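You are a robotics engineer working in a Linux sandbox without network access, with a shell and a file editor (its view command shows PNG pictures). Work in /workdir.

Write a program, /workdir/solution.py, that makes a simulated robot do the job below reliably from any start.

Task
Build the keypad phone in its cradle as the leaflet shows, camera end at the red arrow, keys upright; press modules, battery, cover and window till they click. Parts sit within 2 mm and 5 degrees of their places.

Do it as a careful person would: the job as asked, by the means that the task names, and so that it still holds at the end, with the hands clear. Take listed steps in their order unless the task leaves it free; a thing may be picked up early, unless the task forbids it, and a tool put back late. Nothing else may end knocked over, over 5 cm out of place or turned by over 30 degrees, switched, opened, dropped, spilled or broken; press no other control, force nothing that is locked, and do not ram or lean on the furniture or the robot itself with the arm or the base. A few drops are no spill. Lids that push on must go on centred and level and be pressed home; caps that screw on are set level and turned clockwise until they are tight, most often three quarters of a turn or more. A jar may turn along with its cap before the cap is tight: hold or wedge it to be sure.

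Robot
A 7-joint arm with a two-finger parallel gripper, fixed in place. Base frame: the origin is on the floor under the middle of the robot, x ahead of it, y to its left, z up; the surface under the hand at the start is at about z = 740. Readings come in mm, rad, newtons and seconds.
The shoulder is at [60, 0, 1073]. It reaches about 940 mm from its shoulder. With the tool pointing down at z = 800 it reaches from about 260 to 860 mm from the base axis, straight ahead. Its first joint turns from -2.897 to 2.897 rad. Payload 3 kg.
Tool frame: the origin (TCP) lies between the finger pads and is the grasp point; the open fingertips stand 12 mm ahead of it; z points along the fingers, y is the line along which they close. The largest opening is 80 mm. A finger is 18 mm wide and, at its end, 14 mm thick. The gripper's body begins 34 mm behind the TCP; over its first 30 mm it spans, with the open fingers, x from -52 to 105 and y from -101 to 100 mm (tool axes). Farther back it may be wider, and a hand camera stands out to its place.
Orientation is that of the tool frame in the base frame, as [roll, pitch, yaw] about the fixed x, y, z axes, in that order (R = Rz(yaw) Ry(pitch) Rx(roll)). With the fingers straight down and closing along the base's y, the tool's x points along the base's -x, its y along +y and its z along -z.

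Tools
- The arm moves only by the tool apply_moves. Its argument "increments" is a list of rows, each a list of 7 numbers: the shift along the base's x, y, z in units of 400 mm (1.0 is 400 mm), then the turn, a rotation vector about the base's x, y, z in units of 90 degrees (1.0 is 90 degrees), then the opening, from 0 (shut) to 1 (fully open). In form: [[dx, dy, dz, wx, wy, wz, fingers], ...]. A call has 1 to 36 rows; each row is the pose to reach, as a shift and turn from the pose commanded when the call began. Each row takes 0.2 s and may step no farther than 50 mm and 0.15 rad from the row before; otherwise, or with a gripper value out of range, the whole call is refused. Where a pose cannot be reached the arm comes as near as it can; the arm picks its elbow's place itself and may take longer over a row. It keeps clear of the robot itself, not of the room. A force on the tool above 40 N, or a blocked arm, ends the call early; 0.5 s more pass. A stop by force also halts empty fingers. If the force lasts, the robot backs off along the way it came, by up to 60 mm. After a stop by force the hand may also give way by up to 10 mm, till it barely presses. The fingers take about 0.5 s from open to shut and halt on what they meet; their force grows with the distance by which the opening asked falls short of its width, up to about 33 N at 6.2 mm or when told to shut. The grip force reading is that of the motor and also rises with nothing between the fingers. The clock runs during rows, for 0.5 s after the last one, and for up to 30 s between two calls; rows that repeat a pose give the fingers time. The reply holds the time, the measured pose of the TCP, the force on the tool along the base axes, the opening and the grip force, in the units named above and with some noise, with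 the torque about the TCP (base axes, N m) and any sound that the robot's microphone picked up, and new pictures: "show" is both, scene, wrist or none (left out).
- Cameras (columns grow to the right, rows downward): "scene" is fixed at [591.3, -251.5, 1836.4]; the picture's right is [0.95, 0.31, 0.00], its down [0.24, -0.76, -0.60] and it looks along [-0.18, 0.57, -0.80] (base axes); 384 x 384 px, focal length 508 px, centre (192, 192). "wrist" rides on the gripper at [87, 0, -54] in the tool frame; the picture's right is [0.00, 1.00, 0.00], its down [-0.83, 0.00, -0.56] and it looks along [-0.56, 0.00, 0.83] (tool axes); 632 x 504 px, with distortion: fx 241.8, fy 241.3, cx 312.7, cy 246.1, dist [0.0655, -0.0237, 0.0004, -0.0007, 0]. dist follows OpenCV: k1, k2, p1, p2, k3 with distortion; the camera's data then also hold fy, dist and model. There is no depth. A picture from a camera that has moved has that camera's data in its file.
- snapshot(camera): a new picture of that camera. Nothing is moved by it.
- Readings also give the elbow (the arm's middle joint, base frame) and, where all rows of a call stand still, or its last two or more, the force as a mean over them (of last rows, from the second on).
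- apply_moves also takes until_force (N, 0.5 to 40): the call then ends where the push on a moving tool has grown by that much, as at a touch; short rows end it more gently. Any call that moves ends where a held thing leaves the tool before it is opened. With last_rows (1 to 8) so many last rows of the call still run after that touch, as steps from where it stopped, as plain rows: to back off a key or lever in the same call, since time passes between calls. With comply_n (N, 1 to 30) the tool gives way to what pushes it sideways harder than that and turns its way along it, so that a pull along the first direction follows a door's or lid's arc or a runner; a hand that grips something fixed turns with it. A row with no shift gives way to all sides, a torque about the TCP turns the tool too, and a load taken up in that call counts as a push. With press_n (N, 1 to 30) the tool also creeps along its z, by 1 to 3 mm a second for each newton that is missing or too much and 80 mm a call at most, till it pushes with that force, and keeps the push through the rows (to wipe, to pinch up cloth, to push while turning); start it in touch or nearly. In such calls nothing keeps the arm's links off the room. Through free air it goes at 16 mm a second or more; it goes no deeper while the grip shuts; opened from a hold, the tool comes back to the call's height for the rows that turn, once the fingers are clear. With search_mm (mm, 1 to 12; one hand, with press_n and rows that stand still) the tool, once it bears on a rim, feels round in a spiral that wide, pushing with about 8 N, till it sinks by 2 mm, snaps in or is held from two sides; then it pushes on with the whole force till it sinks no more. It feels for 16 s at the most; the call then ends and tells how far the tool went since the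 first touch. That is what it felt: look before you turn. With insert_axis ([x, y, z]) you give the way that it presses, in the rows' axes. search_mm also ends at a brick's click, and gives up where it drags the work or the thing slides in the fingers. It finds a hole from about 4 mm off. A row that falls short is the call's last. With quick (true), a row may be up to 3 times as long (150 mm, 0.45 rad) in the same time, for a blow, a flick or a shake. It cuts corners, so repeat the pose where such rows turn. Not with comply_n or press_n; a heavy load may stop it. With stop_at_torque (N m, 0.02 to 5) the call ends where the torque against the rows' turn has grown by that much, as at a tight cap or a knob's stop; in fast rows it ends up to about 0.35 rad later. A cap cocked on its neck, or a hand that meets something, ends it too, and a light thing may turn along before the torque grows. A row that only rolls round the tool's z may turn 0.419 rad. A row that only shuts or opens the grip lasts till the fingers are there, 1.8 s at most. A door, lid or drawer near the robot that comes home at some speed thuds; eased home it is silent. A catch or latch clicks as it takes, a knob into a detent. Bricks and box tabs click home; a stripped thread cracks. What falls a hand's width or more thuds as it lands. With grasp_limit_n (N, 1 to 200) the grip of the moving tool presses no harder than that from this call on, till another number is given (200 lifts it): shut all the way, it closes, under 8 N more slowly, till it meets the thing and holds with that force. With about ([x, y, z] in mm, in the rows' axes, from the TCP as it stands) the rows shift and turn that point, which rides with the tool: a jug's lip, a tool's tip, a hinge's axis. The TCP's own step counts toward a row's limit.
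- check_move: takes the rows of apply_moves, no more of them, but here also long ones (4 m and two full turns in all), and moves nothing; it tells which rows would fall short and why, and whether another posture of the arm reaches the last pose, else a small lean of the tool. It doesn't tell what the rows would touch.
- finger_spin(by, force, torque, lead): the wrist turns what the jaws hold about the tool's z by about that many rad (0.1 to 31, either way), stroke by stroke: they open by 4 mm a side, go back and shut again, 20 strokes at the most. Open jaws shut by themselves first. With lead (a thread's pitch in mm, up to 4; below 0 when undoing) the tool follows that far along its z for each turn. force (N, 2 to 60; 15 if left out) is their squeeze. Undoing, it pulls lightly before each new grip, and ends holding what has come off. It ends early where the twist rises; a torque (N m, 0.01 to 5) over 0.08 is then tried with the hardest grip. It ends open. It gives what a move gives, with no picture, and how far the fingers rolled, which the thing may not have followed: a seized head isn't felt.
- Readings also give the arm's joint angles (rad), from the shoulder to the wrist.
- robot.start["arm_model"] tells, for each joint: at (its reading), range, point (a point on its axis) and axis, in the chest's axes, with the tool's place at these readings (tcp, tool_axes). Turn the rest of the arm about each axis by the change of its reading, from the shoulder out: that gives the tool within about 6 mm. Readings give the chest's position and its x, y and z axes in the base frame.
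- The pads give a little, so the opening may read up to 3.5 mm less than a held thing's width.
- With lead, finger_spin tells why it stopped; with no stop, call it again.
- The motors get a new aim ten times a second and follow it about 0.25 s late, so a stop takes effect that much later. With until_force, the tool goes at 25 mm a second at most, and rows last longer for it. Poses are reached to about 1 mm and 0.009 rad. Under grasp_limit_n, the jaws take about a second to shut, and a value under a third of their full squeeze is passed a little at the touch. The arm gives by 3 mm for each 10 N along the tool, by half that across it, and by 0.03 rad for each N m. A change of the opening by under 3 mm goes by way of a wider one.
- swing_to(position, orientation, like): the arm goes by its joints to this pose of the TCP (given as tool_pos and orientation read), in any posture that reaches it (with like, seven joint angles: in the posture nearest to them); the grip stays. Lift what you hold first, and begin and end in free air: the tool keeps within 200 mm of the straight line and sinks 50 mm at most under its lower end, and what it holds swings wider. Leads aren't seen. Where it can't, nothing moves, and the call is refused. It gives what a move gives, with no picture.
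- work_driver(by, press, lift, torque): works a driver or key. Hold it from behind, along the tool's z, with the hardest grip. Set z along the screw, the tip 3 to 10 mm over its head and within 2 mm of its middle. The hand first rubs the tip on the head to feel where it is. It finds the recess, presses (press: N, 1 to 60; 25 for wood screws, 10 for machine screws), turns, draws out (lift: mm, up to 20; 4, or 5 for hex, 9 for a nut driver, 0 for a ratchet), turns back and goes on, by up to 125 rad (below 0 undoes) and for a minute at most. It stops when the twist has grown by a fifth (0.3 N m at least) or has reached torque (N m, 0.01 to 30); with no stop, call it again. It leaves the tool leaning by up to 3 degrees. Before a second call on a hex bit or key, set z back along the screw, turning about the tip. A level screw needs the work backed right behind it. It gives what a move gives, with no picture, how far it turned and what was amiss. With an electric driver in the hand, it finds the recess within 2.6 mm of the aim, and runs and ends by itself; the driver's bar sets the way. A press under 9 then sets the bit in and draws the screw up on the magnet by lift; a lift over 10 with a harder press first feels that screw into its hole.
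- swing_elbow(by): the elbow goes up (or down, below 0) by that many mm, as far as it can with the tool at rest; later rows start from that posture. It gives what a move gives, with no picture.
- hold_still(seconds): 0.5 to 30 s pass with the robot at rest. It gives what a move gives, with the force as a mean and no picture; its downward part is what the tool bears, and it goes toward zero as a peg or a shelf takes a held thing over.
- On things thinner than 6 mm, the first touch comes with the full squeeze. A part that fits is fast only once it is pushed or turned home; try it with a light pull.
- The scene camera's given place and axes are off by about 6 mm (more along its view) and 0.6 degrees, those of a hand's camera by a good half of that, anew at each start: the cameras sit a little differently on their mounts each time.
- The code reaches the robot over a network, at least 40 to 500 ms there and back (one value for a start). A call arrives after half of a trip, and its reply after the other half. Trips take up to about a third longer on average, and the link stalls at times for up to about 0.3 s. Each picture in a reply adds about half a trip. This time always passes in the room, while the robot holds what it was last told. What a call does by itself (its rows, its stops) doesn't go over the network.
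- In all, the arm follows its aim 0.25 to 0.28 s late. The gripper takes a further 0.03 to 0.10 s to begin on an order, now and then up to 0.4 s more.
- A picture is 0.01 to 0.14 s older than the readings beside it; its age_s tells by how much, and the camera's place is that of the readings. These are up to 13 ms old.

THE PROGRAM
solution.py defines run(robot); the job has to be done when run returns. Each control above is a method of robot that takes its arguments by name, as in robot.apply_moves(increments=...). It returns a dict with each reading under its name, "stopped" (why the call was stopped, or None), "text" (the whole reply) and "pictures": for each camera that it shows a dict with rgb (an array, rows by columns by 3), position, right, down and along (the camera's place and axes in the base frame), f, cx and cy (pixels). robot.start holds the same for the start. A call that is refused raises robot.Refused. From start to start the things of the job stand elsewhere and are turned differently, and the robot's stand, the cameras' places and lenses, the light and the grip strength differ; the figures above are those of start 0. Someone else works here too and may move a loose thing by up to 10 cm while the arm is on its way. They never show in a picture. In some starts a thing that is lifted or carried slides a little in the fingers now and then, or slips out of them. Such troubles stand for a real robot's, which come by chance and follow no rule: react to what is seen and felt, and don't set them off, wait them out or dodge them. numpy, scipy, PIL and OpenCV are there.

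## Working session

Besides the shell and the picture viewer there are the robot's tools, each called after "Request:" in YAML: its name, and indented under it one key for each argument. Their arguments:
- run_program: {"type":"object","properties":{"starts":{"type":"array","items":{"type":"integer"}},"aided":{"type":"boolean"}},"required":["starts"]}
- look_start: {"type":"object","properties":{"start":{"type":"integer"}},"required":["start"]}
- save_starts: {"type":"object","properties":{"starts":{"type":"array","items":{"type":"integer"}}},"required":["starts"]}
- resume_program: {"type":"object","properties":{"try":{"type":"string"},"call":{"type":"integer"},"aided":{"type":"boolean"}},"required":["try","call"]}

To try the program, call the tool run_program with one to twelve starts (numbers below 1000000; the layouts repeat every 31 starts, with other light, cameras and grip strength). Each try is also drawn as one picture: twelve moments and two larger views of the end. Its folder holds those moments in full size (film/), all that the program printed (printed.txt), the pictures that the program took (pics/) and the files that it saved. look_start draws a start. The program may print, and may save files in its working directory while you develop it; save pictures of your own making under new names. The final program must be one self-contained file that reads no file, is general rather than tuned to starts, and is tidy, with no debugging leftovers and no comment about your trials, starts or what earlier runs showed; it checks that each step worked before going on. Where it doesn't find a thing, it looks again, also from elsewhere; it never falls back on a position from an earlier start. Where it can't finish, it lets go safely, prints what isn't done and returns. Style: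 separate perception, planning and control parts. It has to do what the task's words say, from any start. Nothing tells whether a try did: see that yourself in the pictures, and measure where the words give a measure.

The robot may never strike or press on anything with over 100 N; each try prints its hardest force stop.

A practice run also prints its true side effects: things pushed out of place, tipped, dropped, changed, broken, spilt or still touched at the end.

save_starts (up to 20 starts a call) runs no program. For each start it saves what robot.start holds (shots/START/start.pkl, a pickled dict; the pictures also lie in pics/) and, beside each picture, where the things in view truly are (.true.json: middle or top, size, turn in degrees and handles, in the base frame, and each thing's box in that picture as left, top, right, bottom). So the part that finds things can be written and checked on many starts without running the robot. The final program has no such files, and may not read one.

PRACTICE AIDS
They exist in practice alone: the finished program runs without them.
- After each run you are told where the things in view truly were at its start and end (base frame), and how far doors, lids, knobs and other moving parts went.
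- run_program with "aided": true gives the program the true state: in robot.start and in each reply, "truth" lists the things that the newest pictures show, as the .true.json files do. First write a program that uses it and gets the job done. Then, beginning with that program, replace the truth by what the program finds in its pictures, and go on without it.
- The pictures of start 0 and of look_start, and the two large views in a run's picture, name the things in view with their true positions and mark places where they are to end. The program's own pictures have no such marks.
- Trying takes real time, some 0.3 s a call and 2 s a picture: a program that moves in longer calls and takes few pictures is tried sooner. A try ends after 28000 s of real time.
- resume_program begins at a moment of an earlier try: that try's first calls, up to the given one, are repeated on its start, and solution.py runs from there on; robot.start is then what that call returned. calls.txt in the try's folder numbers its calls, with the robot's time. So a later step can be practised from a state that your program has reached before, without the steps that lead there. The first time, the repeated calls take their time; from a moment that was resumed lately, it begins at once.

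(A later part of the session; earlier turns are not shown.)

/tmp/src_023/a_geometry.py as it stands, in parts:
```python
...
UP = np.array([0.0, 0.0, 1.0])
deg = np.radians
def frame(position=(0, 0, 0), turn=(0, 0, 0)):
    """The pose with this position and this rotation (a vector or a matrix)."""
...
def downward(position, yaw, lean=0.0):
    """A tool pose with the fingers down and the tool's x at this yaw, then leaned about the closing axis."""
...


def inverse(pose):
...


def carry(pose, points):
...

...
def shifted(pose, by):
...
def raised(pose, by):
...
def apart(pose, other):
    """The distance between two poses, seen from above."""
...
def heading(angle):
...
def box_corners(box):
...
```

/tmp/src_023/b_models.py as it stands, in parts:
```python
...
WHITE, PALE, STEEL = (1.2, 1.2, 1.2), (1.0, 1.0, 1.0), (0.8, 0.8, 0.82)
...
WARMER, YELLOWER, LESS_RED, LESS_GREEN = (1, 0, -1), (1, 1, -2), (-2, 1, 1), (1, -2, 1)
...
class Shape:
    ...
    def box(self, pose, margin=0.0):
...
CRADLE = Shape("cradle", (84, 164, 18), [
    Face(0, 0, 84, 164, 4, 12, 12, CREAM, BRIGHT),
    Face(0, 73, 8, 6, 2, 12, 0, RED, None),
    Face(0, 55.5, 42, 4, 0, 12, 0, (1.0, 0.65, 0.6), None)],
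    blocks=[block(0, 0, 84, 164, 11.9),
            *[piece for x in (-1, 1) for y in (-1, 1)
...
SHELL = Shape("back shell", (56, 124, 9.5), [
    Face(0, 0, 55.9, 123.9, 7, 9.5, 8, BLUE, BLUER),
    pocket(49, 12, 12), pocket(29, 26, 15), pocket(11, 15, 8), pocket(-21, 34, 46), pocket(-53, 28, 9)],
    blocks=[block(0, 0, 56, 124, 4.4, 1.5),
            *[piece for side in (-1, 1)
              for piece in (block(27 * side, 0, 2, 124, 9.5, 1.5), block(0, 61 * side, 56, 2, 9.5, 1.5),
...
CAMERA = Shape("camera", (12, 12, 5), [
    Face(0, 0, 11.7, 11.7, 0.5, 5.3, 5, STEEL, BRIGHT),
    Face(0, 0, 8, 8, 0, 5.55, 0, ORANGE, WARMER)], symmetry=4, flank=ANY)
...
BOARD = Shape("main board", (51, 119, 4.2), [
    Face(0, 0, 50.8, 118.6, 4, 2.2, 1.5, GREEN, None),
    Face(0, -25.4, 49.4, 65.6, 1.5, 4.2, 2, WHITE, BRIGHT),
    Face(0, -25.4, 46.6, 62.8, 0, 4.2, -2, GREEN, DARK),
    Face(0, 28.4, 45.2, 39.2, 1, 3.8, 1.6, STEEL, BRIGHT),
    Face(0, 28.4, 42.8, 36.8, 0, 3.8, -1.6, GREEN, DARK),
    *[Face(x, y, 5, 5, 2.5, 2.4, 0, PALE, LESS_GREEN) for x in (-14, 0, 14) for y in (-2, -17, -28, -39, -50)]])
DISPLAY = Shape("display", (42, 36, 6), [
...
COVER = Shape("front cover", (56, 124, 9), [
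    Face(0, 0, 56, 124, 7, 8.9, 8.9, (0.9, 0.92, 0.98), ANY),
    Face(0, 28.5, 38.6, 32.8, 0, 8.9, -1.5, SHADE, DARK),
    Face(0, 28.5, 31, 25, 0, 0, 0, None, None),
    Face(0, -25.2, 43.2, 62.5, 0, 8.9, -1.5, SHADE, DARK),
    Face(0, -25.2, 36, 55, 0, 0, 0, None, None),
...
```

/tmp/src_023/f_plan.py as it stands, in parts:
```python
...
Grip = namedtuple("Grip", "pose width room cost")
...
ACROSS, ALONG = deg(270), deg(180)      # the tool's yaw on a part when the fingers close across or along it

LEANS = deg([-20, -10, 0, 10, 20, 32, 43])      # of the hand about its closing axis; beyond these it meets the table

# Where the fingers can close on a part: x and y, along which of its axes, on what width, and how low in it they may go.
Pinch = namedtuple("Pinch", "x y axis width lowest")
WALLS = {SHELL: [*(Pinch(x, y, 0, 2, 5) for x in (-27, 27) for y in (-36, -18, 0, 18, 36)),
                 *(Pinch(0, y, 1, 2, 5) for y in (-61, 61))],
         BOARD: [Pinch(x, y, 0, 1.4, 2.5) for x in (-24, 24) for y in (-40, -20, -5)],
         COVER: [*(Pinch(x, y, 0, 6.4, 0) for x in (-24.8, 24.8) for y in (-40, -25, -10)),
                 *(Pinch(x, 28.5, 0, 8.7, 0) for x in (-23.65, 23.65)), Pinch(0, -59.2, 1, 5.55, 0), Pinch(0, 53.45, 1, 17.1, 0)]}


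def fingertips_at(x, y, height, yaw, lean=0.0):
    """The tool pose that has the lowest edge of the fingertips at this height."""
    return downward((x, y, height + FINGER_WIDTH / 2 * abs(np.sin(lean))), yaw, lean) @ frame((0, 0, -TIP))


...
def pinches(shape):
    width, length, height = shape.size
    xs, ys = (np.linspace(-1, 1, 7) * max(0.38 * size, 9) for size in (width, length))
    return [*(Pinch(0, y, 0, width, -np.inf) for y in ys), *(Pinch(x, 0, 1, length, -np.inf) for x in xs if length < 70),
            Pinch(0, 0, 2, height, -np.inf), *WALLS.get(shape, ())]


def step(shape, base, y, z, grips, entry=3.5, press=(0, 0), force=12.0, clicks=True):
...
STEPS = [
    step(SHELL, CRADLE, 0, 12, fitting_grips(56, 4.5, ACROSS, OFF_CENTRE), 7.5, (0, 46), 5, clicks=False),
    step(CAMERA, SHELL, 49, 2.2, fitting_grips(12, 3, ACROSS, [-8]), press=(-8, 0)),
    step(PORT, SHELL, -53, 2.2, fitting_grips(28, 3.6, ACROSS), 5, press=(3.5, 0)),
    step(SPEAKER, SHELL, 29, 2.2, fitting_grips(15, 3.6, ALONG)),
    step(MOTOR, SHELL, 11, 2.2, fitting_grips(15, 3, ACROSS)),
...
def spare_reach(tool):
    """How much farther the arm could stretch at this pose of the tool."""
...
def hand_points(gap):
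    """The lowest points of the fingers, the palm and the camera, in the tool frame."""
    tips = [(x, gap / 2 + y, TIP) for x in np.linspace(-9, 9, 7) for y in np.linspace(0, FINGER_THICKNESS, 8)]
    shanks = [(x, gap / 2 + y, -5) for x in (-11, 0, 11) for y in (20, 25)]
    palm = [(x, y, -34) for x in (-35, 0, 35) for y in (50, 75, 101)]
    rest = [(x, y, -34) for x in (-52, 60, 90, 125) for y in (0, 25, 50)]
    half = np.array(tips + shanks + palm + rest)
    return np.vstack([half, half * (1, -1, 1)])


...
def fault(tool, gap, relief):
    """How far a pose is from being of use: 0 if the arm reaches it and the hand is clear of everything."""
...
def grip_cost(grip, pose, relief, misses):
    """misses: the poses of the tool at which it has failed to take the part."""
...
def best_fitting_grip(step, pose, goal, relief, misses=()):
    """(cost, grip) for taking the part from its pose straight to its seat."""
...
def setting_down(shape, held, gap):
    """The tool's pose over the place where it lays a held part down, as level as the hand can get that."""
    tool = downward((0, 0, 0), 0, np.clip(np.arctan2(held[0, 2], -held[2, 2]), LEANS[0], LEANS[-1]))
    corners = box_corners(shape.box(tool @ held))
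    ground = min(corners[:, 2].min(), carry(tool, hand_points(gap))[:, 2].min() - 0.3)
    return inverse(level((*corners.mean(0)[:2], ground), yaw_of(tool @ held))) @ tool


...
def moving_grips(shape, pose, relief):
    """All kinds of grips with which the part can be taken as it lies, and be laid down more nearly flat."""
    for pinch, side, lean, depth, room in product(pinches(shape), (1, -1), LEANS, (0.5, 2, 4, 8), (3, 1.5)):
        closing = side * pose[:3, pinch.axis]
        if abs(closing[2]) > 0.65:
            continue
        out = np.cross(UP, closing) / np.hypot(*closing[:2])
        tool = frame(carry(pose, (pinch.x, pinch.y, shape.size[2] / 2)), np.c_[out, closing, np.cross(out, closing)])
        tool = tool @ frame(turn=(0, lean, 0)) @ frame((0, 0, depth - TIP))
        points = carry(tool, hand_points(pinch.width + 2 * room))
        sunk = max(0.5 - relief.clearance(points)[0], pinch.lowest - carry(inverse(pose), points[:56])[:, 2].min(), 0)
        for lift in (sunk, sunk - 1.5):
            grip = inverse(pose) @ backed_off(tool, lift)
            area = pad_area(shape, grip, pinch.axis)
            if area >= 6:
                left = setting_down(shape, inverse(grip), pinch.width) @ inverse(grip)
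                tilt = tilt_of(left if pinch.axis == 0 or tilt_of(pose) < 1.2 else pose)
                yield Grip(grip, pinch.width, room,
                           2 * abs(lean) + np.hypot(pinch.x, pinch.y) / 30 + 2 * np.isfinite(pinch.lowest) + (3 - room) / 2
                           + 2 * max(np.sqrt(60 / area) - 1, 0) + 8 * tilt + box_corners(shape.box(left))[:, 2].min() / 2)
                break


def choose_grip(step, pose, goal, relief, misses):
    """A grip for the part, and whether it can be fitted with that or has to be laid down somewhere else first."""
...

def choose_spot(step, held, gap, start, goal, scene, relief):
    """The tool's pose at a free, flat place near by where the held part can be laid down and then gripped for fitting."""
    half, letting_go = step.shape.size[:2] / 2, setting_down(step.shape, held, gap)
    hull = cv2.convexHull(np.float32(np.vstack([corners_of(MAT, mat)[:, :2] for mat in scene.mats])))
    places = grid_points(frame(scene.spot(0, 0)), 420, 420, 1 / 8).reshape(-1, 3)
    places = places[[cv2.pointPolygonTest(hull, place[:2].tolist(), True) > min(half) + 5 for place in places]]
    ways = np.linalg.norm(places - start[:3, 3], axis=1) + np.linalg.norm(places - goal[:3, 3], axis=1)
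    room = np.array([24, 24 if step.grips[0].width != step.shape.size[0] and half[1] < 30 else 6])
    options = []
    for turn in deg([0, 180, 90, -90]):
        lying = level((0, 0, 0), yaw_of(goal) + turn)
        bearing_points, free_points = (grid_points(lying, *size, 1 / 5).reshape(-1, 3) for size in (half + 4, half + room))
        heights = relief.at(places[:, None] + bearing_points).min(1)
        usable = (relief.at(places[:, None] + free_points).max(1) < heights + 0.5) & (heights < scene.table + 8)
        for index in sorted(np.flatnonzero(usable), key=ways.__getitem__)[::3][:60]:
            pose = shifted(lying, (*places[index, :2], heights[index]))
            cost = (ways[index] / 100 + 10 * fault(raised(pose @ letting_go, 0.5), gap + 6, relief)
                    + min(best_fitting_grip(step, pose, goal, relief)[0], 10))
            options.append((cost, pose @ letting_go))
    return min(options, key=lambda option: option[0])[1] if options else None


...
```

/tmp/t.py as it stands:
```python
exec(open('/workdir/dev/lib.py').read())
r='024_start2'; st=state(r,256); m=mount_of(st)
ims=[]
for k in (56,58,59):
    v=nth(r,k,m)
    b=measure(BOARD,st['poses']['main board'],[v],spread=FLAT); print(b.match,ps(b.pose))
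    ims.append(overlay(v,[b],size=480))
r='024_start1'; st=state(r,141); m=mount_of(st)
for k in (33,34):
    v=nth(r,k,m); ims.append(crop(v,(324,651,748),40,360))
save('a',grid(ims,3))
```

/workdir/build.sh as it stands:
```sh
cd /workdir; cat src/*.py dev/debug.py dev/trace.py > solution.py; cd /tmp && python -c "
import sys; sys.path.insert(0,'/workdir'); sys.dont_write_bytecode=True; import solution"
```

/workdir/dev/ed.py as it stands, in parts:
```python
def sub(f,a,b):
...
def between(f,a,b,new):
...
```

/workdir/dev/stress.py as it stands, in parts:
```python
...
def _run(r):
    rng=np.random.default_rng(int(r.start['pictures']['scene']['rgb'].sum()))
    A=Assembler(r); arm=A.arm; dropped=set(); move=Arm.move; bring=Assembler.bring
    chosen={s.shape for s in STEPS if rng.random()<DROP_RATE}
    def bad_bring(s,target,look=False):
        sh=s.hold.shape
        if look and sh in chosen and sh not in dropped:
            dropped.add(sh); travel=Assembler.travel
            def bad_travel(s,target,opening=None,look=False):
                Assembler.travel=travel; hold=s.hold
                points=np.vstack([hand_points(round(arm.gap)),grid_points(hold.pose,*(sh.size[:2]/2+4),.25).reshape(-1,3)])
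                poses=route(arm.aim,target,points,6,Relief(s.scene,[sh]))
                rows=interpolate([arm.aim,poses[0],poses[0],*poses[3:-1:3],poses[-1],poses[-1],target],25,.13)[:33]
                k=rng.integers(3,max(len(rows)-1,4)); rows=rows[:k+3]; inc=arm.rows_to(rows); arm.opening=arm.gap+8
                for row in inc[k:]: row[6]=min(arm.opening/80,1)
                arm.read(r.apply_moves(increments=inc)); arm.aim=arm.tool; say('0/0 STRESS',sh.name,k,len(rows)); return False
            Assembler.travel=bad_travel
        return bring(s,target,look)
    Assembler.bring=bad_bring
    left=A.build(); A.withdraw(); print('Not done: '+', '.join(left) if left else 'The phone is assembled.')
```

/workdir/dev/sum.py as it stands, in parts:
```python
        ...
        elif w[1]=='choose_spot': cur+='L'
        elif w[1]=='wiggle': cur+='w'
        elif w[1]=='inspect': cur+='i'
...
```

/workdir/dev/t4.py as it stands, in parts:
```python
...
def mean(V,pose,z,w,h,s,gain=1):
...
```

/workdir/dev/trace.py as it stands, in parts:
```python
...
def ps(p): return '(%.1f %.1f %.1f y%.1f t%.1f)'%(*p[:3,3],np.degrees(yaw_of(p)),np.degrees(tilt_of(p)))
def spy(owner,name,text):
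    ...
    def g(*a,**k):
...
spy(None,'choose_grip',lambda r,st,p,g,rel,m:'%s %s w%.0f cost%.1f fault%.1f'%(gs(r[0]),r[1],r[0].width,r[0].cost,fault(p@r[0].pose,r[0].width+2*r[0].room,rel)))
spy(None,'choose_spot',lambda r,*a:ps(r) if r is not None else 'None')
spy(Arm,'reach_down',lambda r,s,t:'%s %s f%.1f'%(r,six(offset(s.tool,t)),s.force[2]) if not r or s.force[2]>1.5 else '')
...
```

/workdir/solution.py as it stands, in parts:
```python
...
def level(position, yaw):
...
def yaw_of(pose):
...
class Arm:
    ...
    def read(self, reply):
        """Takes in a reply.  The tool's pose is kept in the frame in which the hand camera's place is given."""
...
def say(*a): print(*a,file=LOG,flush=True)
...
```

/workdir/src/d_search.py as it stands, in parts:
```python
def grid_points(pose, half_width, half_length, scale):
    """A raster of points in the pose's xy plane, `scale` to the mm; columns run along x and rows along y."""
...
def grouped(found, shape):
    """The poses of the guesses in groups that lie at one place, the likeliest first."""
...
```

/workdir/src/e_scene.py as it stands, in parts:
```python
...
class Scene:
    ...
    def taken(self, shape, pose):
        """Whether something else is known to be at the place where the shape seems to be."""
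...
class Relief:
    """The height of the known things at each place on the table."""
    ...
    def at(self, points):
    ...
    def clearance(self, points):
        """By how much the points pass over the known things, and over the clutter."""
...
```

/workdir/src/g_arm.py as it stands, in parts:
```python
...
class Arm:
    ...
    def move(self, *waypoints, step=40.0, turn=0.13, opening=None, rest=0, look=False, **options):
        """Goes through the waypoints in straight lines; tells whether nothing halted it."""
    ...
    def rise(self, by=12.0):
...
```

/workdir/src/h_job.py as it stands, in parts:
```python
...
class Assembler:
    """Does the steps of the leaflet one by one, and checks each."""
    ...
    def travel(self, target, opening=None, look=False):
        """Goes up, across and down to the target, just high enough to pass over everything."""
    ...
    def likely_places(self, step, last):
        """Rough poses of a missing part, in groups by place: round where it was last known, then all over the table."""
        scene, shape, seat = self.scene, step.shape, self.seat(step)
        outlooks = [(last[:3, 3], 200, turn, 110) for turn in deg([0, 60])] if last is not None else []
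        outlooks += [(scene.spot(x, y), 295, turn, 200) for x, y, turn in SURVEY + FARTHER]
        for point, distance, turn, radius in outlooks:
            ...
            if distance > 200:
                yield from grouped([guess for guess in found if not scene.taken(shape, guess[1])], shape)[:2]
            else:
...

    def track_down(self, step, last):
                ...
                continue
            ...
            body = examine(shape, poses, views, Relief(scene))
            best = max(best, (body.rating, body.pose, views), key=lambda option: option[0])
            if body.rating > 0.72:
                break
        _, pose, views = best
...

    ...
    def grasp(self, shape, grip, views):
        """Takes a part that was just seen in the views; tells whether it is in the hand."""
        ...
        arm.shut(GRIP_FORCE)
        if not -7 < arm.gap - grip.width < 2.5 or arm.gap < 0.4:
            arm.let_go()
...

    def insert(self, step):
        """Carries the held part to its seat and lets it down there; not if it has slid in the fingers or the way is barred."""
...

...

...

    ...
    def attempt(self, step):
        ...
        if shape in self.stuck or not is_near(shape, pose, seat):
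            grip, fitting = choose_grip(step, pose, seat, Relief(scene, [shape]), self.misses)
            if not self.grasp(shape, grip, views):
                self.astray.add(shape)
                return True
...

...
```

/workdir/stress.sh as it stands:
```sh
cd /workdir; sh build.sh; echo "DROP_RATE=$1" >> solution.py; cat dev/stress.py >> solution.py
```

View /workdir/view/a.png

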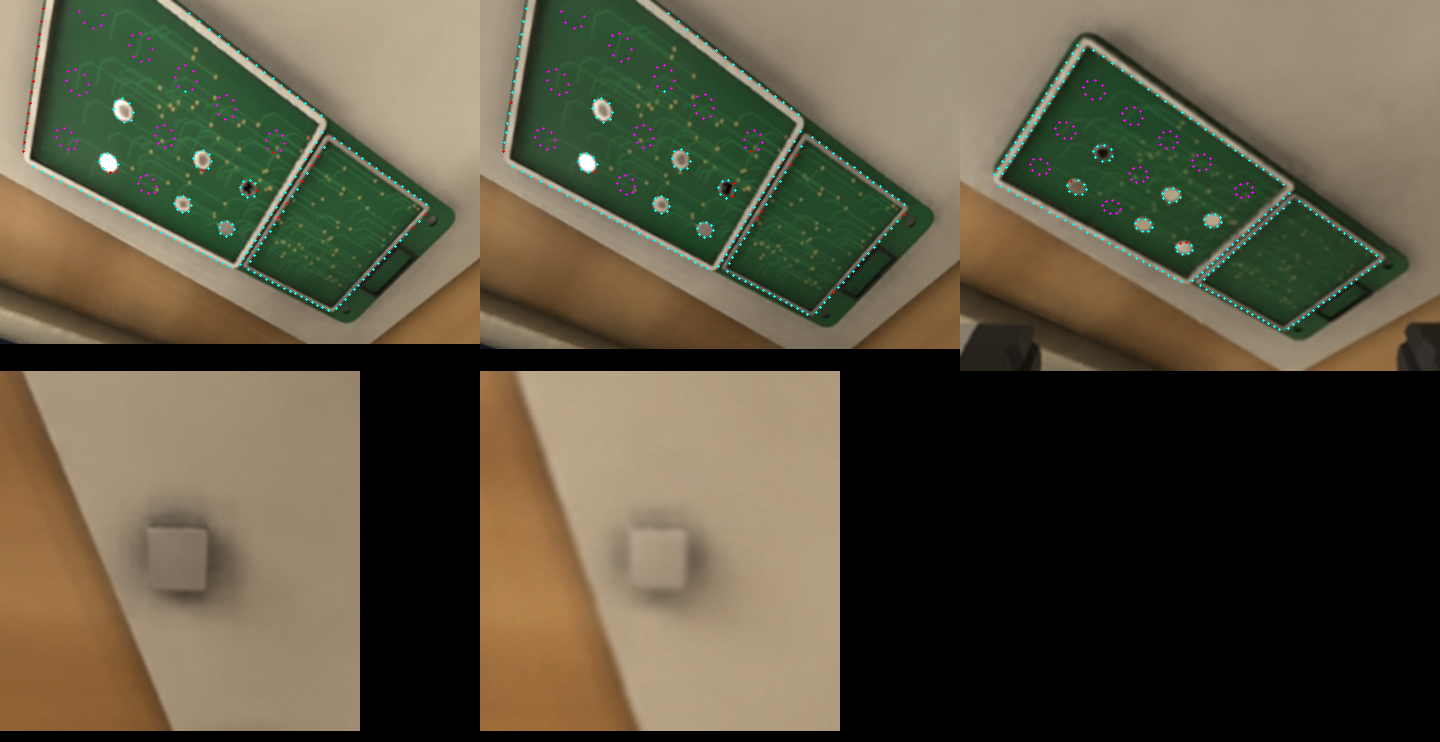

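```bash
cd /workdir; export OMP_NUM_THREADS=1 OPENBLAS_NUM_THREADS=1; cp -r src /tmp/src_024; cat > /tmp/e.py <<'EOF'
import sys; sys.path.insert(0,'/workdir/dev')
from ed import *
P='src/f_plan.py'; J='src/h_job.py'
sub('src/b_models.py','2.5, 2.4, 0, PALE, LESS_GREEN)','2.5, 2.4, 0, PALE, None)')
between(P,'LEANS = deg(','def fingertips_at','''LEANS = deg([-20, -10, 0, 10, 20, 32, 43])      # of the hand about its closing axis; beyond these it meets the table
OVERTURN = deg(62)                              # the lean at which a part that lay on its back is let go, just over the table

# Where the fingers can close on a part: x and y, along which of its axes, and on what width.
Pinch = namedtuple("Pinch", "x y axis width")
COVER_RAILS = [*(Pinch(x, y, 0, 6.4) for x in (-24.8, 24.8) for y in (-40, -25, -10)),
               *(Pinch(x, 28.5, 0, 8.7) for x in (-23.65, 23.65)), Pinch(0, -59.2, 1, 5.55), Pinch(0, 53.45, 1, 17.1)]


''')
sub(P,'''    return [*(Pinch(0, y, 0, width, -np.inf) for y in ys), *(Pinch(x, 0, 1, length, -np.inf) for x in xs if length < 70),
            Pinch(0, 0, 2, height, -np.inf), *WALLS.get(shape, ())]
''','''    return [*(Pinch(0, y, 0, width) for y in ys), *(Pinch(x, 0, 1, length) for x in xs if length < 70),
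            Pinch(0, 0, 2, height), *(COVER_RAILS if shape is COVER else ())]
''')
sub(P,'''    """The lowest points of the fingers, the palm and the camera, in the tool frame."""''','''    """The outermost points of the fingers, the palm, the camera and the wrist, in the tool frame."""''')
sub(P,'''    rest = [(x, y, -34) for x in (-52, 60, 90, 125) for y in (0, 25, 50)]
    half = np.array(tips + shanks + palm + rest)
''','''    camera = [(x, y, z) for x, z in ((60, -34), (85, -34), (105, -34), (125, -60)) for y in (0, 25, 50)]
    wrist = [(x, y, z) for x, z in ((-52, -34), (-55, -80), (-60, -130), (-60, -210)) for y in (0, 25, 50)]
    half = np.array(tips + shanks + palm + camera + wrist)
''')
sub(P,'''    tool = downward((0, 0, 0), 0, np.clip(np.arctan2(held[0, 2], -held[2, 2]), LEANS[0], LEANS[-1]))
''','''    lean = OVERTURN if held[2, 2] > 0.75 else np.clip(np.arctan2(held[0, 2], -held[2, 2]), LEANS[0], LEANS[-1])
    tool = downward((0, 0, 0), 0, lean)
''')
sub(P,'''        points = carry(tool, hand_points(pinch.width + 2 * room))
        sunk = max(0.5 - relief.clearance(points)[0], pinch.lowest - carry(inverse(pose), points[:56])[:, 2].min(), 0)
''','''        sunk = max(0.5 - relief.clearance(carry(tool, hand_points(pinch.width + 2 * room)))[0], 0)
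''')
sub(P,'''np.hypot(pinch.x, pinch.y) / 30 + 2 * np.isfinite(pinch.lowest) + (3 - room) / 2
                           + 2 * max(np.sqrt(60 / area) - 1, 0) + 8 * tilt + box_corners(shape.box(left))[:, 2].min() / 2)''',
'''np.hypot(pinch.x, pinch.y) / 20 + (3 - room) / 2 + 2 * max(np.sqrt(60 / area) - 1, 0)
                           + 8 * tilt + min(box_corners(shape.box(left))[:, 2].min(), 8) / 2)''')
sub(P,'''def choose_spot(''','''def choose_drag(shape, pose, relief, misses):
    """For a part that is hemmed in: the tool's pose for pressing on it, and the shift that draws it into the open."""
    corners = box_corners(shape.box(pose))
    floor, centre = np.sort(corners[:, 2])[:4].mean() + 2, pose @ frame(shape.size[2] / 2 * UP)
    top = np.r_[centre[:2, 3], np.sort(corners[:, 2])[4:].mean() + 0.5]
    own, around = (grid_points(centre, *(shape.size[:2] / 2 + margin), 0.5) for margin in (-1, 18))
    pads = [(np.hypot(x, y) / 30, fingertips_at(*top, relief.scene.facing + turn) @ frame((x, y, 0)))
            for turn, x, y in product(deg(np.arange(0, 360, 45)), (0, -8, 8), (0, -12, 12))]
    pads = sorted(((cost + fault(pad, 0, relief), pad) for cost, pad in pads), key=lambda option: option[0])[:16]
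    options = []
    for turn, length in product(deg(np.arange(0, 360, 30)), (12, 25, 50, 100)):
        shift = length * heading(relief.scene.facing + turn)
        steps = np.linspace(0, 1, 9)[:, None] * shift
        barred = (relief.at(own + steps[:, None, None]) > floor).sum((1, 2))
        if barred.max() <= barred[0]:
            options += [(cost + 10 * np.mean(relief.at(around + shift) > floor) + length / 100
                         + max(fault(shifted(pad, part), 0, relief) for part in steps[2::2])
                         + 2 * sum(apart(shifted(pad, shift), miss) < 20 for miss in misses), pad, shift) for cost, pad in pads]
    return min(options, key=lambda option: option[0], default=(0, None, None))[1:]


def choose_spot(''')
sub(P,'''                    + min(best_fitting_grip(step, pose, goal, relief)[0], 10))''','''                    + min(best_fitting_grip(step, pose, goal, relief)[0], 10)
                    + 3 * (step.shape is CAMERA and heights[index] > scene.table + 1))      # its back is as pale as a parts board''')
sub(J,'''                yield from grouped([guess for guess in found if not scene.taken(shape, guess[1])], shape)[:2]''',
'''                yield from grouped([(score, pose) for score, pose in found if not scene.taken(shape, pose)
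                                    and spare_reach(downward(pose[:3, 3], 0)) > -20], shape)[:2]''')
sub(J,'''            best = max(best, (body.rating, body.pose, views), key=lambda option: option[0])
            if body.rating > 0.72:
''','''            expected = last is not None and apart(body.pose, last) < 25 and len(self.misses) < 2
            rating = body.rating + 0.15 * expected + 0.15 * (shape in (SHELL, BOARD, COVER))
            best = max(best, (rating, body.pose, views), key=lambda option: option[0])
            if rating > 0.72:
''')
sub(J,'''        if not -7 < arm.gap - grip.width < 2.5 or arm.gap < 0.4:''','''        if not max(grip.width - 7, 1) < arm.gap < grip.width + 2.5:''')
sub(J,'''    def insert(self, step):''','''    def drag(self, shape):
        """Draws a part into the open under the shut fingertips; False if there is no way to."""
        arm, scene = self.arm, self.scene
        pad, shift = choose_drag(shape, scene.poses[shape], Relief(scene, [shape]), self.misses)
        if pad is None:
            return False
        self.misses.append(shifted(pad, shift))
        self.travel(raised(pad, 10), opening=0)
        arm.move(raised(pad, -10), step=2.5, until_force=2)
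        arm.move(shifted(arm.aim, shift), step=3, press_n=4, comply_n=10)
        arm.rise(20)
        scene.poses[shape] = shifted(scene.poses[shape], shift)
        return True

    def insert(self, step):''')
sub(J,'''            grip, fitting = choose_grip(step, pose, seat, Relief(scene, [shape]), self.misses)
            if not self.grasp(shape, grip, views):
''','''            relief = Relief(scene, [shape])
            grip, fitting = choose_grip(step, pose, seat, relief, self.misses)
            hemmed = len(self.misses) % 3 == 2 or fault(pose @ grip.pose, grip.width + 2 * grip.room, relief) > 1
            if hemmed and self.drag(shape) or not self.grasp(shape, grip, views):
''')
sub('dev/trace.py',"spy(None,'choose_spot'","spy(None,'choose_drag',lambda r,sh,p,*a:'%s %s %s'%(ps(p),ps(r[0]),r[1]) if r[0] is not None else 'None')\nspy(Assembler,'drag',lambda r,s,sh:'%s tool %s'%(r,ps(s.arm.tool)))\nspy(None,'choose_spot'")
sub('dev/sum.py',"        elif w[1]=='wiggle'","        elif w[1]=='choose_drag': cur+='P'\n        elif w[1]=='wiggle'")
EOF
python3 /tmp/e.py; grep -n LESS_GREEN src/*.py; cat dev/t48.py; python3 /tmp/t.py
```

```text
src/b_models.py:13:WARMER, YELLOWER, LESS_RED, LESS_GREEN = (1, 0, -1), (1, 1, -2), (-2, 1, 1), (1, -2, 1)
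from lib import *
import time
D=list(drops())
for e in pickle.load(open('/tmp/bodies1.pkl','rb')):
    if not e['true']: continue
    d=D[e['i']]; sh=d['shape']; S=scene_of(d['st']); S.poses.pop(sh,None); st=[s for s in STEPS if s.shape is sh][0]
    want=0 if e['tilt']<60 else 1 if e['tilt']<130 else 2
    pose=e['B'][want][1]
    if want: pose=pose @ frame(blanks(sh)[want-1][0].size[2] / 2 * UP, (np.pi/2*want, 0, 0)) @ frame(-sh.size[2] / 2 * UP)
    S.note(sh,pose); pose=S.poses[sh]; R=Relief(S,[sh]); goal=raised(S.poses[SHELL]@st.seat,10*(st.base is not SHELL)); t0=time.time()
    g,fitting=choose_grip(st,pose,goal,R,[]); t1=time.time()
    if fitting or (g.cost<3 and fault(pose@g.pose,g.width+2*g.room,R)<.1): continue
    tool=pose@g.pose; left=setting_down(sh,inverse(g.pose),round(g.width))@inverse(g.pose)
    sp=choose_spot(st,inverse(g.pose),round(g.width),pose,goal,S,R)
    print(e['i'],sh.name[-7:],'t%.0f z%.0f'%(np.degrees(tilt_of(pose)),pose[2,3]-S.table),'w%.0f r%.1f'%(g.width,g.room),'lean %.0f roll %.0f'%(np.degrees(np.arcsin(tool[2,0])),np.degrees(np.arcsin(tool[2,1]))),
      'area',pad_area(sh,g.pose,int(np.abs(g.pose[:3,1]).argmax())),'cost %.1f fault %.1f'%(g.cost,fault(tool,g.width+2*g.room,R)),'left %.0f drop %.1f'%(np.degrees(tilt_of(left)),box_corners(sh.box(left))[:,2].min()),'spotfault %.1f'%fault(raised(sp,.5),round(g.width)+6,R) if sp is not None else 'NOSPOT','%.1f+%.1fs'%(t1-t0,time.time()-t1),flush=True)
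0.8428571428571429 (344.6 724.8 744.8 y-45.1 t0.0)
0.8714285714285714 (344.4 725.2 744.8 y-45.1 t0.0)
1.0 (344.3 724.9 744.8 y-45.0 t0.0)
```

```bash
cd /workdir; export OMP_NUM_THREADS=1 OPENBLAS_NUM_THREADS=1; cat > /tmp/e.py <<'EOF'
import sys; sys.path.insert(0,'/workdir/dev')
from ed import *
sub('src/b_models.py','WARMER, YELLOWER, LESS_RED, LESS_GREEN = (1, 0, -1), (1, 1, -2), (-2, 1, 1), (1, -2, 1)','WARMER, YELLOWER, LESS_RED = (1, 0, -1), (1, 1, -2), (-2, 1, 1)')
sub('src/h_job.py','0.15 * expected + 0.15 * (shape in (SHELL, BOARD, COVER))','0.15 * (expected or shape in (SHELL, BOARD, COVER))')
EOF
python3 /tmp/e.py; cat >> dev/t48.py <<'EOF'
    if fault(tool,g.width+2*g.room,R)>1 or g.cost>7:
        t0=time.time(); pad,shift=choose_drag(sh,pose,R,[]); C=inverse(S.poses[CRADLE])
        print('    drag',ps(C@pose),None if pad is None else (ps(C@pad),C[:3,:3]@shift,'fault %.1f'%fault(pad,0,R)),'%.1fs'%(time.time()-t0))
EOF
cd dev; timeout 550 python3 t48.py
```

```text
6 arpiece t178 z11 w6 r3.0 lean 0 roll 1 area 71 cost 28.8 fault 0.0 left 116 drop 17.3 spotfault 0.0 2.3+1.3s
    drag (145.2 -6.7 10.9 y176.8 t177.6) ('(145.1 -6.6 23.4 y90.0 t180.0)', array([  6.  , -10.39,   0.  ]), 'fault 0.0') 0.7s
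13 ng port t177 z20 w9 r1.5 lean -10 roll -2 area 10 cost 33.3 fault 0.0 left 109 drop 21.3 spotfault 0.0 2.3+1.1s
    drag (-1.3 -41.1 19.8 y170.6 t177.4) ('(-1.3 -41.0 32.3 y90.0 t180.0)', array([12.5 , 21.65, -0.  ]), 'fault 0.0') 0.4s
20 camera t13 z16 w12 r3.0 lean 0 roll 1 area 6 cost 4.5 fault 3.9 left 0 drop -0.0 spotfault 0.0 2.1+0.9s
    drag (-11.8 42.3 16.2 y65.6 t13.3) ('(-4.3 42.6 33.6 y180.0 t180.0)', array([ 12.5 , -21.65,   0.  ]), 'fault 0.0') 0.3s
21 ng port t86 z16 w28 r3.0 lean 43 roll -0 area 22 cost 6.2 fault 0.0 left 23 drop 0.5 spotfault 0.0 1.6+1.0s
32 ng port t85 z9 w28 r3.0 lean 43 roll 0 area 26 cost 6.1 fault 0.0 left 22 drop 0.9 spotfault 0.0 1.6+1.1s
36 n board t8 z21 w51 r3.0 lean 0 roll 7 area 16 cost 4.1 fault 0.0 left 0 drop -0.0 spotfault 0.0 1.3+1.6s
42  window t0 z38 w44 r3.0 lean 0 roll 0 area 18 cost 1.7 fault 3.9 left 0 drop 0.0 spotfault 0.0 2.0+1.1s
    drag (1.1 29.1 37.9 y179.7 t0.0) ('(1.1 29.1 52.4 y90.0 t180.0)', array([ 0., 12.,  0.]), 'fault 0.0') 0.9s
49 arpiece t14 z16 w6 r3.0 lean -0 roll -5 area 6 cost 4.5 fault 0.0 left 0 drop -0.0 spotfault 0.0 2.2+0.9s
59 battery t0 z16 w34 r3.0 lean 0 roll 0 area 18 cost 1.7 fault 3.9 left 0 drop 0.0 spotfault 0.0 2.2+0.9s
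    drag (-3.4 -24.2 16.4 y-0.6 t0.0) ('(-3.4 -24.2 33.9 y90.0 t180.0)', array([12., -0., -0.]), 'fault 0.0') 0.2s
77  window t19 z24 w38 r3.0 lean 0 roll -1 area 7 cost 5.5 fault 3.9 left 0 drop 1.6 spotfault 0.0 2.0+1.1s
    drag (53.0 36.0 24.3 y-178.2 t18.6) ('(53.3 36.1 44.7 y-90.0 t180.0)', array([ -0., 100.,  -0.]), 'fault 0.0') 1.3s
79 ng port t13 z0 w9 r3.0 lean 0 roll -13 area 18 cost 1.7 fault 4.9 left 0 drop 0.0 spotfault 0.0 2.0+0.9s
    drag (-59.6 -77.4 0.2 y-178.2 t13.4) ('(-59.6 -78.0 17.5 y-135.0 t180.0)', array([ 25. , -43.3,  -0. ]), 'fault 0.0') 0.2s
```

```bash
cd /workdir; cat > /tmp/e.py <<'EOF'
import sys; sys.path.insert(0,'/workdir/dev')
from ed import *
sub('src/f_plan.py','''    lean = OVERTURN if held[2, 2] > 0.75 else np.clip(np.arctan2(held[0, 2], -held[2, 2]), LEANS[0], LEANS[-1])
''','''    if held[2, 2] > -0.4 and abs(held[1, 0]) < 0.7:     # tumbled, and not held by its ends: no lean would right it
        lean = 0
    elif held[2, 2] > 0.75:
        lean = OVERTURN
    else:
        lean = np.clip(np.arctan2(held[0, 2], -held[2, 2]), LEANS[0], LEANS[-1])
''')
sub('src/h_job.py','grip.room, relief) > 1\n','grip.room, relief) > 5\n')
sub('dev/stress.py','''    Assembler.bring=bad_bring
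''','''    Assembler.bring=bad_bring
    cg=choose_grip; sd=setting_down; tumble={s.shape for s in STEPS if s.shape.flank and rng.random()<TUMBLE_RATE}; chosen-=tumble; now=[]
    def bad_grip(st,pose,goal,relief,misses):
        if st.shape not in tumble: return cg(st,pose,goal,relief,misses)
        tumble.discard(st.shape); now.append(1); say('0/0 STRESS tumble',st.shape.name)
        G=[Grip(fingertips_at(0,0,1,y,deg(-20)),st.shape.size[0],3,0) for y in (ACROSS,ACROSS+np.pi)]
        return min(G,key=lambda g:grip_cost(g,pose,relief,[])),False
    def bad_setting(shape,held,gap):
        if not now or not A.hold: return sd(shape,held,gap)
        now.clear(); tool=downward((0,0,0),0,deg(70)); return raised(inverse(level((0,0,carry(tool,hand_points(gap))[:,2].min()),yaw_of(tool@held)))@tool,25)
    globals().update(choose_grip=bad_grip,setting_down=bad_setting)
    att=Assembler.attempt
    def capped(s,st):
        ok=att(s,st)
        if st.shape not in s.done and (not ok or s.attempts[st.shape]>=8):
            say('0/0 attempt',st.shape.name,'False t=%d'%arm.reply['time_s'])
            if not st.shape.flank: return False
            s.done.add(st.shape); s.unheard+=1; s.misses=[]
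        return True
    Assembler.attempt=capped
''')
EOF
python3 /tmp/e.py; echo 'cd /workdir; sh build.sh; echo "DROP_RATE,TUMBLE_RATE=$1,$2" >> solution.py; cat dev/stress.py >> solution.py' > stress.sh; sh stress.sh 0.35 0.5;  python3 -c "import ast;ast.parse(open('solution.py').read())"
```

```text
(no output)
```

Request:
run_program:
  starts: [7,8,9]
  aided: true

```text
start 7: the program ran to its end; ended at 2668 s after 756 calls; force stops 0; side effects: none; picture: runs/025_start7/film.png
truly, at the start (base frame, mm): back shell middle [415.0, 623.0, 751.0], turned 123.0 degrees; main board middle [335.0, 674.0, 756.0], turned -49.0 degrees; number keypad middle [492.0, 313.0, 758.0], turned -44.0 degrees; call keypad middle [560.0, 247.0, 758.0], turned -44.0 degrees; charging port middle [214.0, 524.0, 756.0], turned -49.0 degrees; flat battery middle [286.0, 486.0, 757.0], turned -49.0 degrees; vibration motor middle [169.0, 577.0, 756.0], turned -49.0 degrees; loudspeaker middle [260.0, 563.0, 756.0], turned -49.0 degrees; square camera middle [214.0, 616.0, 756.0], turned -49.0 degrees; display middle [605.0, 316.0, 757.0], turned -44.0 degrees; earpiece middle [652.0, 271.0, 757.0], turned -44.0 degrees; front cover middle [609.0, 436.0, 750.0], turned -44.0 degrees; screen window middle [688.0, 374.0, 755.0], turned -44.0 degrees; parts board middle [606.0, 336.0, 747.0], turned -44.0 degrees
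truly, at the end (base frame, mm): back shell middle [488.0, 488.0, 758.0], turned -45.0 degrees; number keypad middle [464.0, 464.0, 766.0], turned -46.0 degrees; call keypad middle [487.0, 486.0, 766.0], turned -45.0 degrees; display middle [509.0, 508.0, 764.0], turned -45.0 degrees; earpiece middle [624.0, 373.0, 753.0], turned 66.0 degrees; front cover middle [488.0, 488.0, 766.0], turned -45.0 degrees; screen window middle [508.0, 508.0, 770.0], turned -47.0 degrees; parts board middle [606.0, 335.0, 747.0], turned -44.0 degrees; parts board middle [307.0, 593.0, 747.0], turned -49.0 degrees; leaflet middle [667.0, 675.0, 873.0], turned -41.0 degrees
truly, parts that move: light switch rocker turns from -7 (shut) to 7 (open) degrees: 7 at the start, 7 to 7 on the way, 7 at the end
The phone is assembled.

start 8: the program ran to its end; ended at 4066 s after 1060 calls; force stops 2, the hardest at 40 N; side effects: none; picture: runs/025_start8/film.png
truly, at the start (base frame, mm): back shell middle [373.0, 649.0, 751.0], turned -44.0 degrees; main board middle [294.0, 726.0, 756.0], turned -44.0 degrees; number keypad middle [420.0, 387.0, 758.0], turned -45.0 degrees; call keypad middle [488.0, 321.0, 758.0], turned -45.0 degrees; charging port middle [187.0, 565.0, 756.0], turned -44.0 degrees; flat battery middle [262.0, 535.0, 757.0], turned -44.0 degrees; vibration motor middle [137.0, 614.0, 756.0], turned -44.0 degrees; loudspeaker middle [229.0, 608.0, 756.0], turned -44.0 degrees; square camera middle [179.0, 657.0, 756.0], turned -44.0 degrees; display middle [533.0, 388.0, 757.0], turned -45.0 degrees; earpiece middle [580.0, 343.0, 757.0], turned -45.0 degrees; front cover middle [539.0, 509.0, 750.0], turned -45.0 degrees; screen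 window middle [618.0, 446.0, 755.0], turned -45.0 degrees; parts board middle [273.0, 642.0, 747.0], turned -44.0 degrees; black audio lead middle [52.0, 802.0, 742.0]
truly, at the end (base frame, mm): back shell middle [417.0, 559.0, 758.0], turned -45.0 degrees; main board middle [416.0, 558.0, 761.0], turned -45.0 degrees; number keypad middle [392.0, 535.0, 766.0], turned -46.0 degrees; call keypad middle [414.0, 557.0, 766.0], turned -46.0 degrees; vibration motor middle [266.0, 616.0, 747.0], turned 42.0 degrees; display middle [436.0, 578.0, 764.0], turned -45.0 degrees; front cover middle [416.0, 559.0, 768.0], turned -49.0 degrees; screen window middle [438.0, 577.0, 772.0], turned -48.0 degrees; parts board middle [273.0, 644.0, 747.0], turned -44.0 degrees; parts board middle [535.0, 408.0, 747.0], turned -45.0 degrees; leaflet middle [559.0, 785.0, 873.0], turned -40.0 degrees
The phone is assembled.

start 9: the program ran to its end; ended at 1724 s after 481 calls; force stops 0; side effects: none; picture: runs/025_start9/film.png
truly, at the start (base frame, mm): back shell middle [412.0, 709.0, 751.0], turned 108.0 degrees; main board middle [301.0, 784.0, 756.0], turned -43.0 degrees; number keypad middle [438.0, 431.0, 758.0], turned -45.0 degrees; call keypad middle [506.0, 364.0, 758.0], turned -45.0 degrees; charging port middle [197.0, 621.0, 756.0], turned -43.0 degrees; flat battery middle [272.0, 592.0, 757.0], turned -43.0 degrees; vibration motor middle [146.0, 669.0, 756.0], turned -43.0 degrees; loudspeaker middle [238.0, 665.0, 756.0], turned -43.0 degrees; square camera middle [187.0, 713.0, 756.0], turned -43.0 degrees; display middle [552.0, 431.0, 757.0], turned -45.0 degrees; front cover middle [581.0, 625.0, 748.0], turned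 -135.0 degrees; screen window middle [636.0, 488.0, 755.0], turned -45.0 degrees; parts board middle [281.0, 700.0, 747.0], turned -43.0 degrees; black audio lead middle [87.0, 837.0, 742.0]
truly, at the end (base frame, mm): back shell middle [453.0, 594.0, 758.0], turned -45.0 degrees; main board middle [439.0, 679.0, 745.0], turned -47.0 degrees; number keypad middle [438.0, 431.0, 758.0], turned -45.0 degrees; call keypad middle [506.0, 364.0, 758.0], turned -45.0 degrees; charging port middle [415.0, 556.0, 756.0], turned -46.0 degrees; flat battery middle [438.0, 579.0, 757.0], turned -45.0 degrees; vibration motor middle [460.0, 601.0, 756.0], turned -45.0 degrees; loudspeaker middle [473.0, 614.0, 757.0], turned 135.0 degrees; square camera middle [269.0, 707.0, 751.0], turned 135.0 degrees; display middle [552.0, 431.0, 757.0], turned -45.0 degrees; earpiece middle [598.0, 385.0, 757.0], turned -45.0 degrees; front cover middle [581.0, 625.0, 748.0], turned -135.0 degrees; screen window middle [636.0, 488.0, 755.0], turned -45.0 degrees; parts board middle [553.0, 451.0, 747.0], turned -45.0 degrees; parts board middle [281.0, 700.0, 747.0], turned -43.0 degrees; leaflet middle [606.0, 825.0, 873.0], turned -45.0 degrees
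Not done: main board, earpiece, display, call keypad, number keypad, front cover, screen window
```

```bash
cd /workdir; python3 dev/sum.py 025
```

```text
7 t=2664 loud:gLnegLnegDeeeeeeeeeeeeeeeeeePegLneegi*pi moto:gLneg*i earp:gLnexexePexexePeeeeeeeeeeee FAIL earp: FAIL disp:gDegLg*i numb:negi cove:negs4Lg*i  => The phone is assembled.
8 t=4033 shel:gDei port:gLneeeeeegLnegLnegLnegLnegipiwpiwpiePePF! FAIL loud:gLnegLnegi*pi moto:gLneeeeeeeeegLnexexeeeeeeeePeeeeeeeF!xeeeeeeeexeeeeeeeP FAIL batt:g*{pop}i boar:*pgi earp:gDegLnegLnegLnegi*pi disp:gDegLg*i numb:negi wind:g{pop}ipi pp => The phone is assembled.
9 t=1720 came:negLneeeeeeeeeee FAIL came: FAIL port:gLnegLnegLnegLgi*pi loud:gLDegLneg*i moto:gDeg*i boar:gDePePePePegLDexegLD FAIL  => play, call keypad, number keypad, front cover, screen window
```

```bash
cd /workdir; cat > dev/part.sh <<'EOF'
# part.sh RUN 'previous part' 'part'
awk "/attempt $2 (True|False)/{f=1} f{print} /attempt $3 (True|False)/{exit}" /workdir/runs/$1/log.txt | grep -v -E "base (shell|board|cover)|again|track_down|^$" | sed "s/$3 //; s/; the commanded pose.*//; s/the force on the tool //" | cut -c1-${4:-160}
EOF
sh dev/part.sh 025_start9 'battery' 'main board'
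```

```text
390/154 attempt battery True t=1318 cpu=265
391/155 recognise (300.0 783.4 754.3 y-43.4 t0.0) -> (300.9 783.8 754.0 y-43.1 t0.0) m0.91 T[301.0, 784.0] y-43.0 t0 z[754.0, 758.0]
391/155 choose_grip at(0 -35 2.6) yaw-90 lean0 room3.0 True w49 cost0.7 fault0.0
399/157 grasp True (300.9 783.9 754.0 y-43.2 t0.0) gap48.5 m0.84 [-0.39 0.38 -0.20 | -1.1 0.0 0.9] free m0.91 [-0.05 0.10 -0.00 | -2.0 -2.6 1.1]
0/0 STRESS 9 12
402/157 bring FAILED hold=False tool (422.3 573.5 818.7 y-134.7 t179.8)
407/162 examine (402.9 653.6 749.0 y-45.0 t0.0) 4v -> (403.0 653.4 743.8 y-43.5 t7.8) m0.81 r0.81 T[404.0, 653.0] y-44.0 t8 z[740.0, 751.0]
407/162 choose_grip at(0 -5 2.6) yaw-90 lean0 room1.5 False w49 cost0.8 fault33.7
407/162 choose_drag (403.0 653.4 743.8 y-43.5 t7.8) (403.3 653.2 761.8 y45.0 t180.0) [35.36 35.36  0.  ]
   #409 stopped in row 7: changed by as much as was asked
411/162 drag True tool (438.1 688.6 776.2 y45.0 t180.0)
416/167 examine (421.7 668.7 749.0 y-45.0 t0.0) 4v -> (421.1 668.8 743.4 y-42.8 t7.5) m0.85 r0.85 T[422.0, 669.0] y-43.0 t7 z[740.0, 750.0]
416/167 choose_grip at(0 -5 2.6) yaw-90 lean0 room1.5 False w49 cost0.8 fault34.5
416/167 choose_drag (421.1 668.8 743.4 y-42.8 t7.5) (427.0 663.0 761.3 y-45.0 t180.0) [24.15  6.47  0.  ]
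   #418 stopped in row 8: changed by as much as was asked
420/167 drag True tool (451.3 670.2 776.8 y-45.0 t179.9)
425/172 examine (428.6 668.6 749.0 y-45.0 t0.0) 4v -> (427.3 669.9 743.4 y-41.5 t6.4) m0.95 r0.95 T[428.0, 670.0] y-42.0 t6 z[740.0, 750.0]
425/172 choose_grip at(0 -5 2.6) yaw-90 lean0 room1.5 False w49 cost0.8 fault32.2
425/172 choose_drag (427.3 669.9 743.4 y-41.5 t6.4) (419.5 669.7 760.8 y180.0 t180.0) [11.59 -3.11  0.  ]
   #428 stopped in row 7: changed by as much as was asked
430/172 drag True tool (431.5 666.1 778.8 y180.0 t179.9)
435/177 examine (428.9 666.8 749.0 y-45.0 t0.0) 4v -> (429.1 670.0 743.1 y-42.7 t6.6) m0.94 r0.94 T[430.0, 670.0] y-43.0 t6 z[740.0, 749.0]
435/177 choose_grip at(0 -5 2.6) yaw-90 lean0 room1.5 False w49 cost0.8 fault33.4
435/177 choose_drag (429.1 670.0 743.1 y-42.7 t6.6) (421.3 669.8 760.6 y180.0 t180.0) [17.68 17.68  0.  ]
   #438 stopped in row 7: changed by as much as was asked
440/177 drag True tool (439.0 686.2 779.9 y-179.9 t179.7)
445/182 examine (436.8 674.3 749.0 y-45.0 t0.0) 4v -> (436.0 675.1 743.1 y-44.0 t6.3) m0.84 r0.84 T[437.0, 675.0] y-44.0 t6 z[740.0, 749.0]
445/182 choose_grip at(0 45 3.3) yaw-90 lean10 room3.0 False w51 cost4.8 fault0.0
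452/184 grasp True (436.1 675.1 742.9 y-44.0 t6.2) gap44.2 m0.99 [-0.30 -0.36 -0.00 | 0.0 0.0 3.3] free m1.00 [0.02 -0.03 0.06 | 0.9 3.4 0.2]
452/184 choose_spot (419.7 729.4 760.3 y-135.2 t170.1)
   #453 stopped in row 4: the held thing left the tool
455/184 bring FAILED hold=False tool (468.3 707.2 804.8 y-135.4 t168.7)
460/189 examine (435.7 675.3 749.0 y-45.0 t0.0) 4v -> (437.5 676.8 743.0 y-46.1 t5.9) m0.96 r0.96 T[438.0, 677.0] y-46.0 t6 z[740.0, 749.0]
460/189 choose_grip at(0 44 3.3) yaw-90 lean10 room3.0 False w51 cost4.6 fault0.0
467/191 grasp False (437.5 676.8 743.1 y-46.1 t6.1) gap46.9
472/196 examine (434.1 673.5 749.0 y-45.0 t0.0) 4v -> (437.3 677.0 743.3 y-46.0 t5.8) m0.73 r0.73 T[438.0, 677.0] y-46.0 t6 z[740.0, 749.0]
472/196 choose_grip at(0 44 3.1) yaw-90 lean10 room3.0 False w51 cost4.3 fault0.0
477/198 grasp True (437.2 676.9 743.1 y-46.0 t5.9) gap44.1 m1.00 [-0.37 -0.28 -0.07 | 0.9 -0.0 0.8] free m0.99 [-0.03 -0.07 -0.08 | 2.3 -5.0 -0.8]
477/198 choose_spot (403.6 713.4 760.1 y-135.1 t169.8)
   #478 stopped in row 4: the held thing left the tool
480/198 bring FAILED hold=False tool (470.1 707.4 805.1 y-136.7 t168.3)
0/0 attempt False t=1720
```

```bash
cd /workdir; sh dev/part.sh 025_start7 'main board' 'earpiece' | head -34
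```

```text
419/182 attempt main board True t=1477 cpu=390
420/183 recognise (652.8 269.6 753.9 y-41.3 t0.0) -> (652.4 270.1 754.2 y-42.5 t0.0) m1.00 T[652.0, 271.0] y-44.0 t0 z[754.0, 759.0]
0/0 STRESS tumble earpiece
427/185 grasp True (652.4 270.2 754.2 y-42.6 t0.0) gap15.2 m0.32 [0.16 0.01 0.04 | 2.1 0.0 -0.3] free m0.74 [0.09 0.95 0.03 | 10.4 -5.3 11.5]
427/185 choose_spot (624.5 367.2 807.4 y134.7 t110.0)
438/185 bear_down  f-0.3/2 z-0.32 side -0.1 -0.1
442/186 recognise (613.5 377.0 799.1 y-135.1 t89.9) -> None T[633.0, 402.0] y54.0 t0 z[745.0, 750.0]
447/191 examine (633.5 400.7 749.2 y45.0 t0.0) 4v -> (633.2 401.5 745.7 y53.7 t2.2) m0.85 r0.89 T[633.0, 402.0] y54.0 t0 z[745.0, 750.0]
447/191 choose_grip at(-0 6 0.5) yaw-90 lean0 room3.0 False w16 cost1.3 fault0.0
   #450 stopped in row 3: changed by as much as was asked
450/192 reach_down False [-0.08 1.09 -8.82 | -6.6 -2.0 -9.2] f0.7
451/192 grasp False (633.2 401.1 745.2 y-126.5 t0.0) gap22.1
456/197 examine (633.2 401.1 749.2 y45.0 t0.0) 4v -> (633.2 401.2 745.6 y53.7 t1.6) m0.82 r0.87 T[633.0, 402.0] y54.0 t0 z[745.0, 750.0]
456/197 choose_grip at(0 0 0.5) yaw-90 lean0 room1.5 False w16 cost1.7 fault0.0
   #459 stopped in row 3: changed by as much as was asked
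459/198 reach_down False [0.96 0.17 -7.63 | 1.6 0.0 3.6] f0.2
460/198 grasp False (633.2 401.0 745.2 y-126.0 t0.0) gap19.3
465/203 examine (633.2 401.0 749.2 y45.0 t0.0) 4v -> (633.4 401.2 745.4 y54.2 t1.4) m0.78 r0.85 T[633.0, 402.0] y54.0 t0 z[745.0, 750.0]
465/203 choose_grip at(0 11 1.9) yaw-90 lean10 room3.0 False w16 cost5.1 fault0.0
465/203 choose_drag (633.4 401.2 745.2 y-125.8 t0.0) (633.4 401.2 762.7 y135.0 t180.0) [ -6.48 -24.15   0.  ]
   #468 stopped in row 7: changed by as much as was asked
470/203 drag True tool (627.4 377.3 780.5 y134.9 t179.6)
475/208 examine (630.7 385.8 749.2 y45.0 t0.0) 4v -> (629.7 385.5 746.0 y53.9 t1.4) m0.92 r0.92 T[629.0, 386.0] y54.0 t0 z[745.0, 750.0]
475/208 choose_grip at(0 0 3.0) yaw-0 lean0 room1.5 True w6 cost0.8 fault0.0
   #477 stopped in row 2: changed by as much as was asked
477/209 reach_down False [0.27 0.10 -5.24 | -1.6 1.0 2.7] f0.8
478/209 grasp False (629.8 385.5 745.2 y-125.8 t0.0) gap9.7
483/214 examine (629.8 385.5 749.2 y45.0 t0.0) 4v -> (629.8 385.5 745.4 y54.2 t1.2) m0.80 r0.86 T[629.0, 386.0] y54.0 t0 z[745.0, 750.0]
483/214 choose_grip at(0 0 3.0) yaw-0 lean0 room1.5 True w6 cost0.8 fault0.0
   #485 stopped in row 3: changed by as much as was asked
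485/215 reach_down False [-0.72 -0.39 -5.35 | -1.6 -2.0 0.9] f0.5
486/215 grasp False (629.8 385.5 745.2 y-125.7 t0.0) gap8.3
491/220 examine (629.8 385.5 749.2 y45.0 t0.0) 4v -> (630.0 385.3 745.6 y54.1 t4.5) m0.81 r0.86 T[629.0, 386.0] y54.0 t0 z[745.0, 750.0]
491/220 choose_grip at(6 -0 0.5) yaw0 lean0 room3.0 False w6 cost0.6 fault0.0
```

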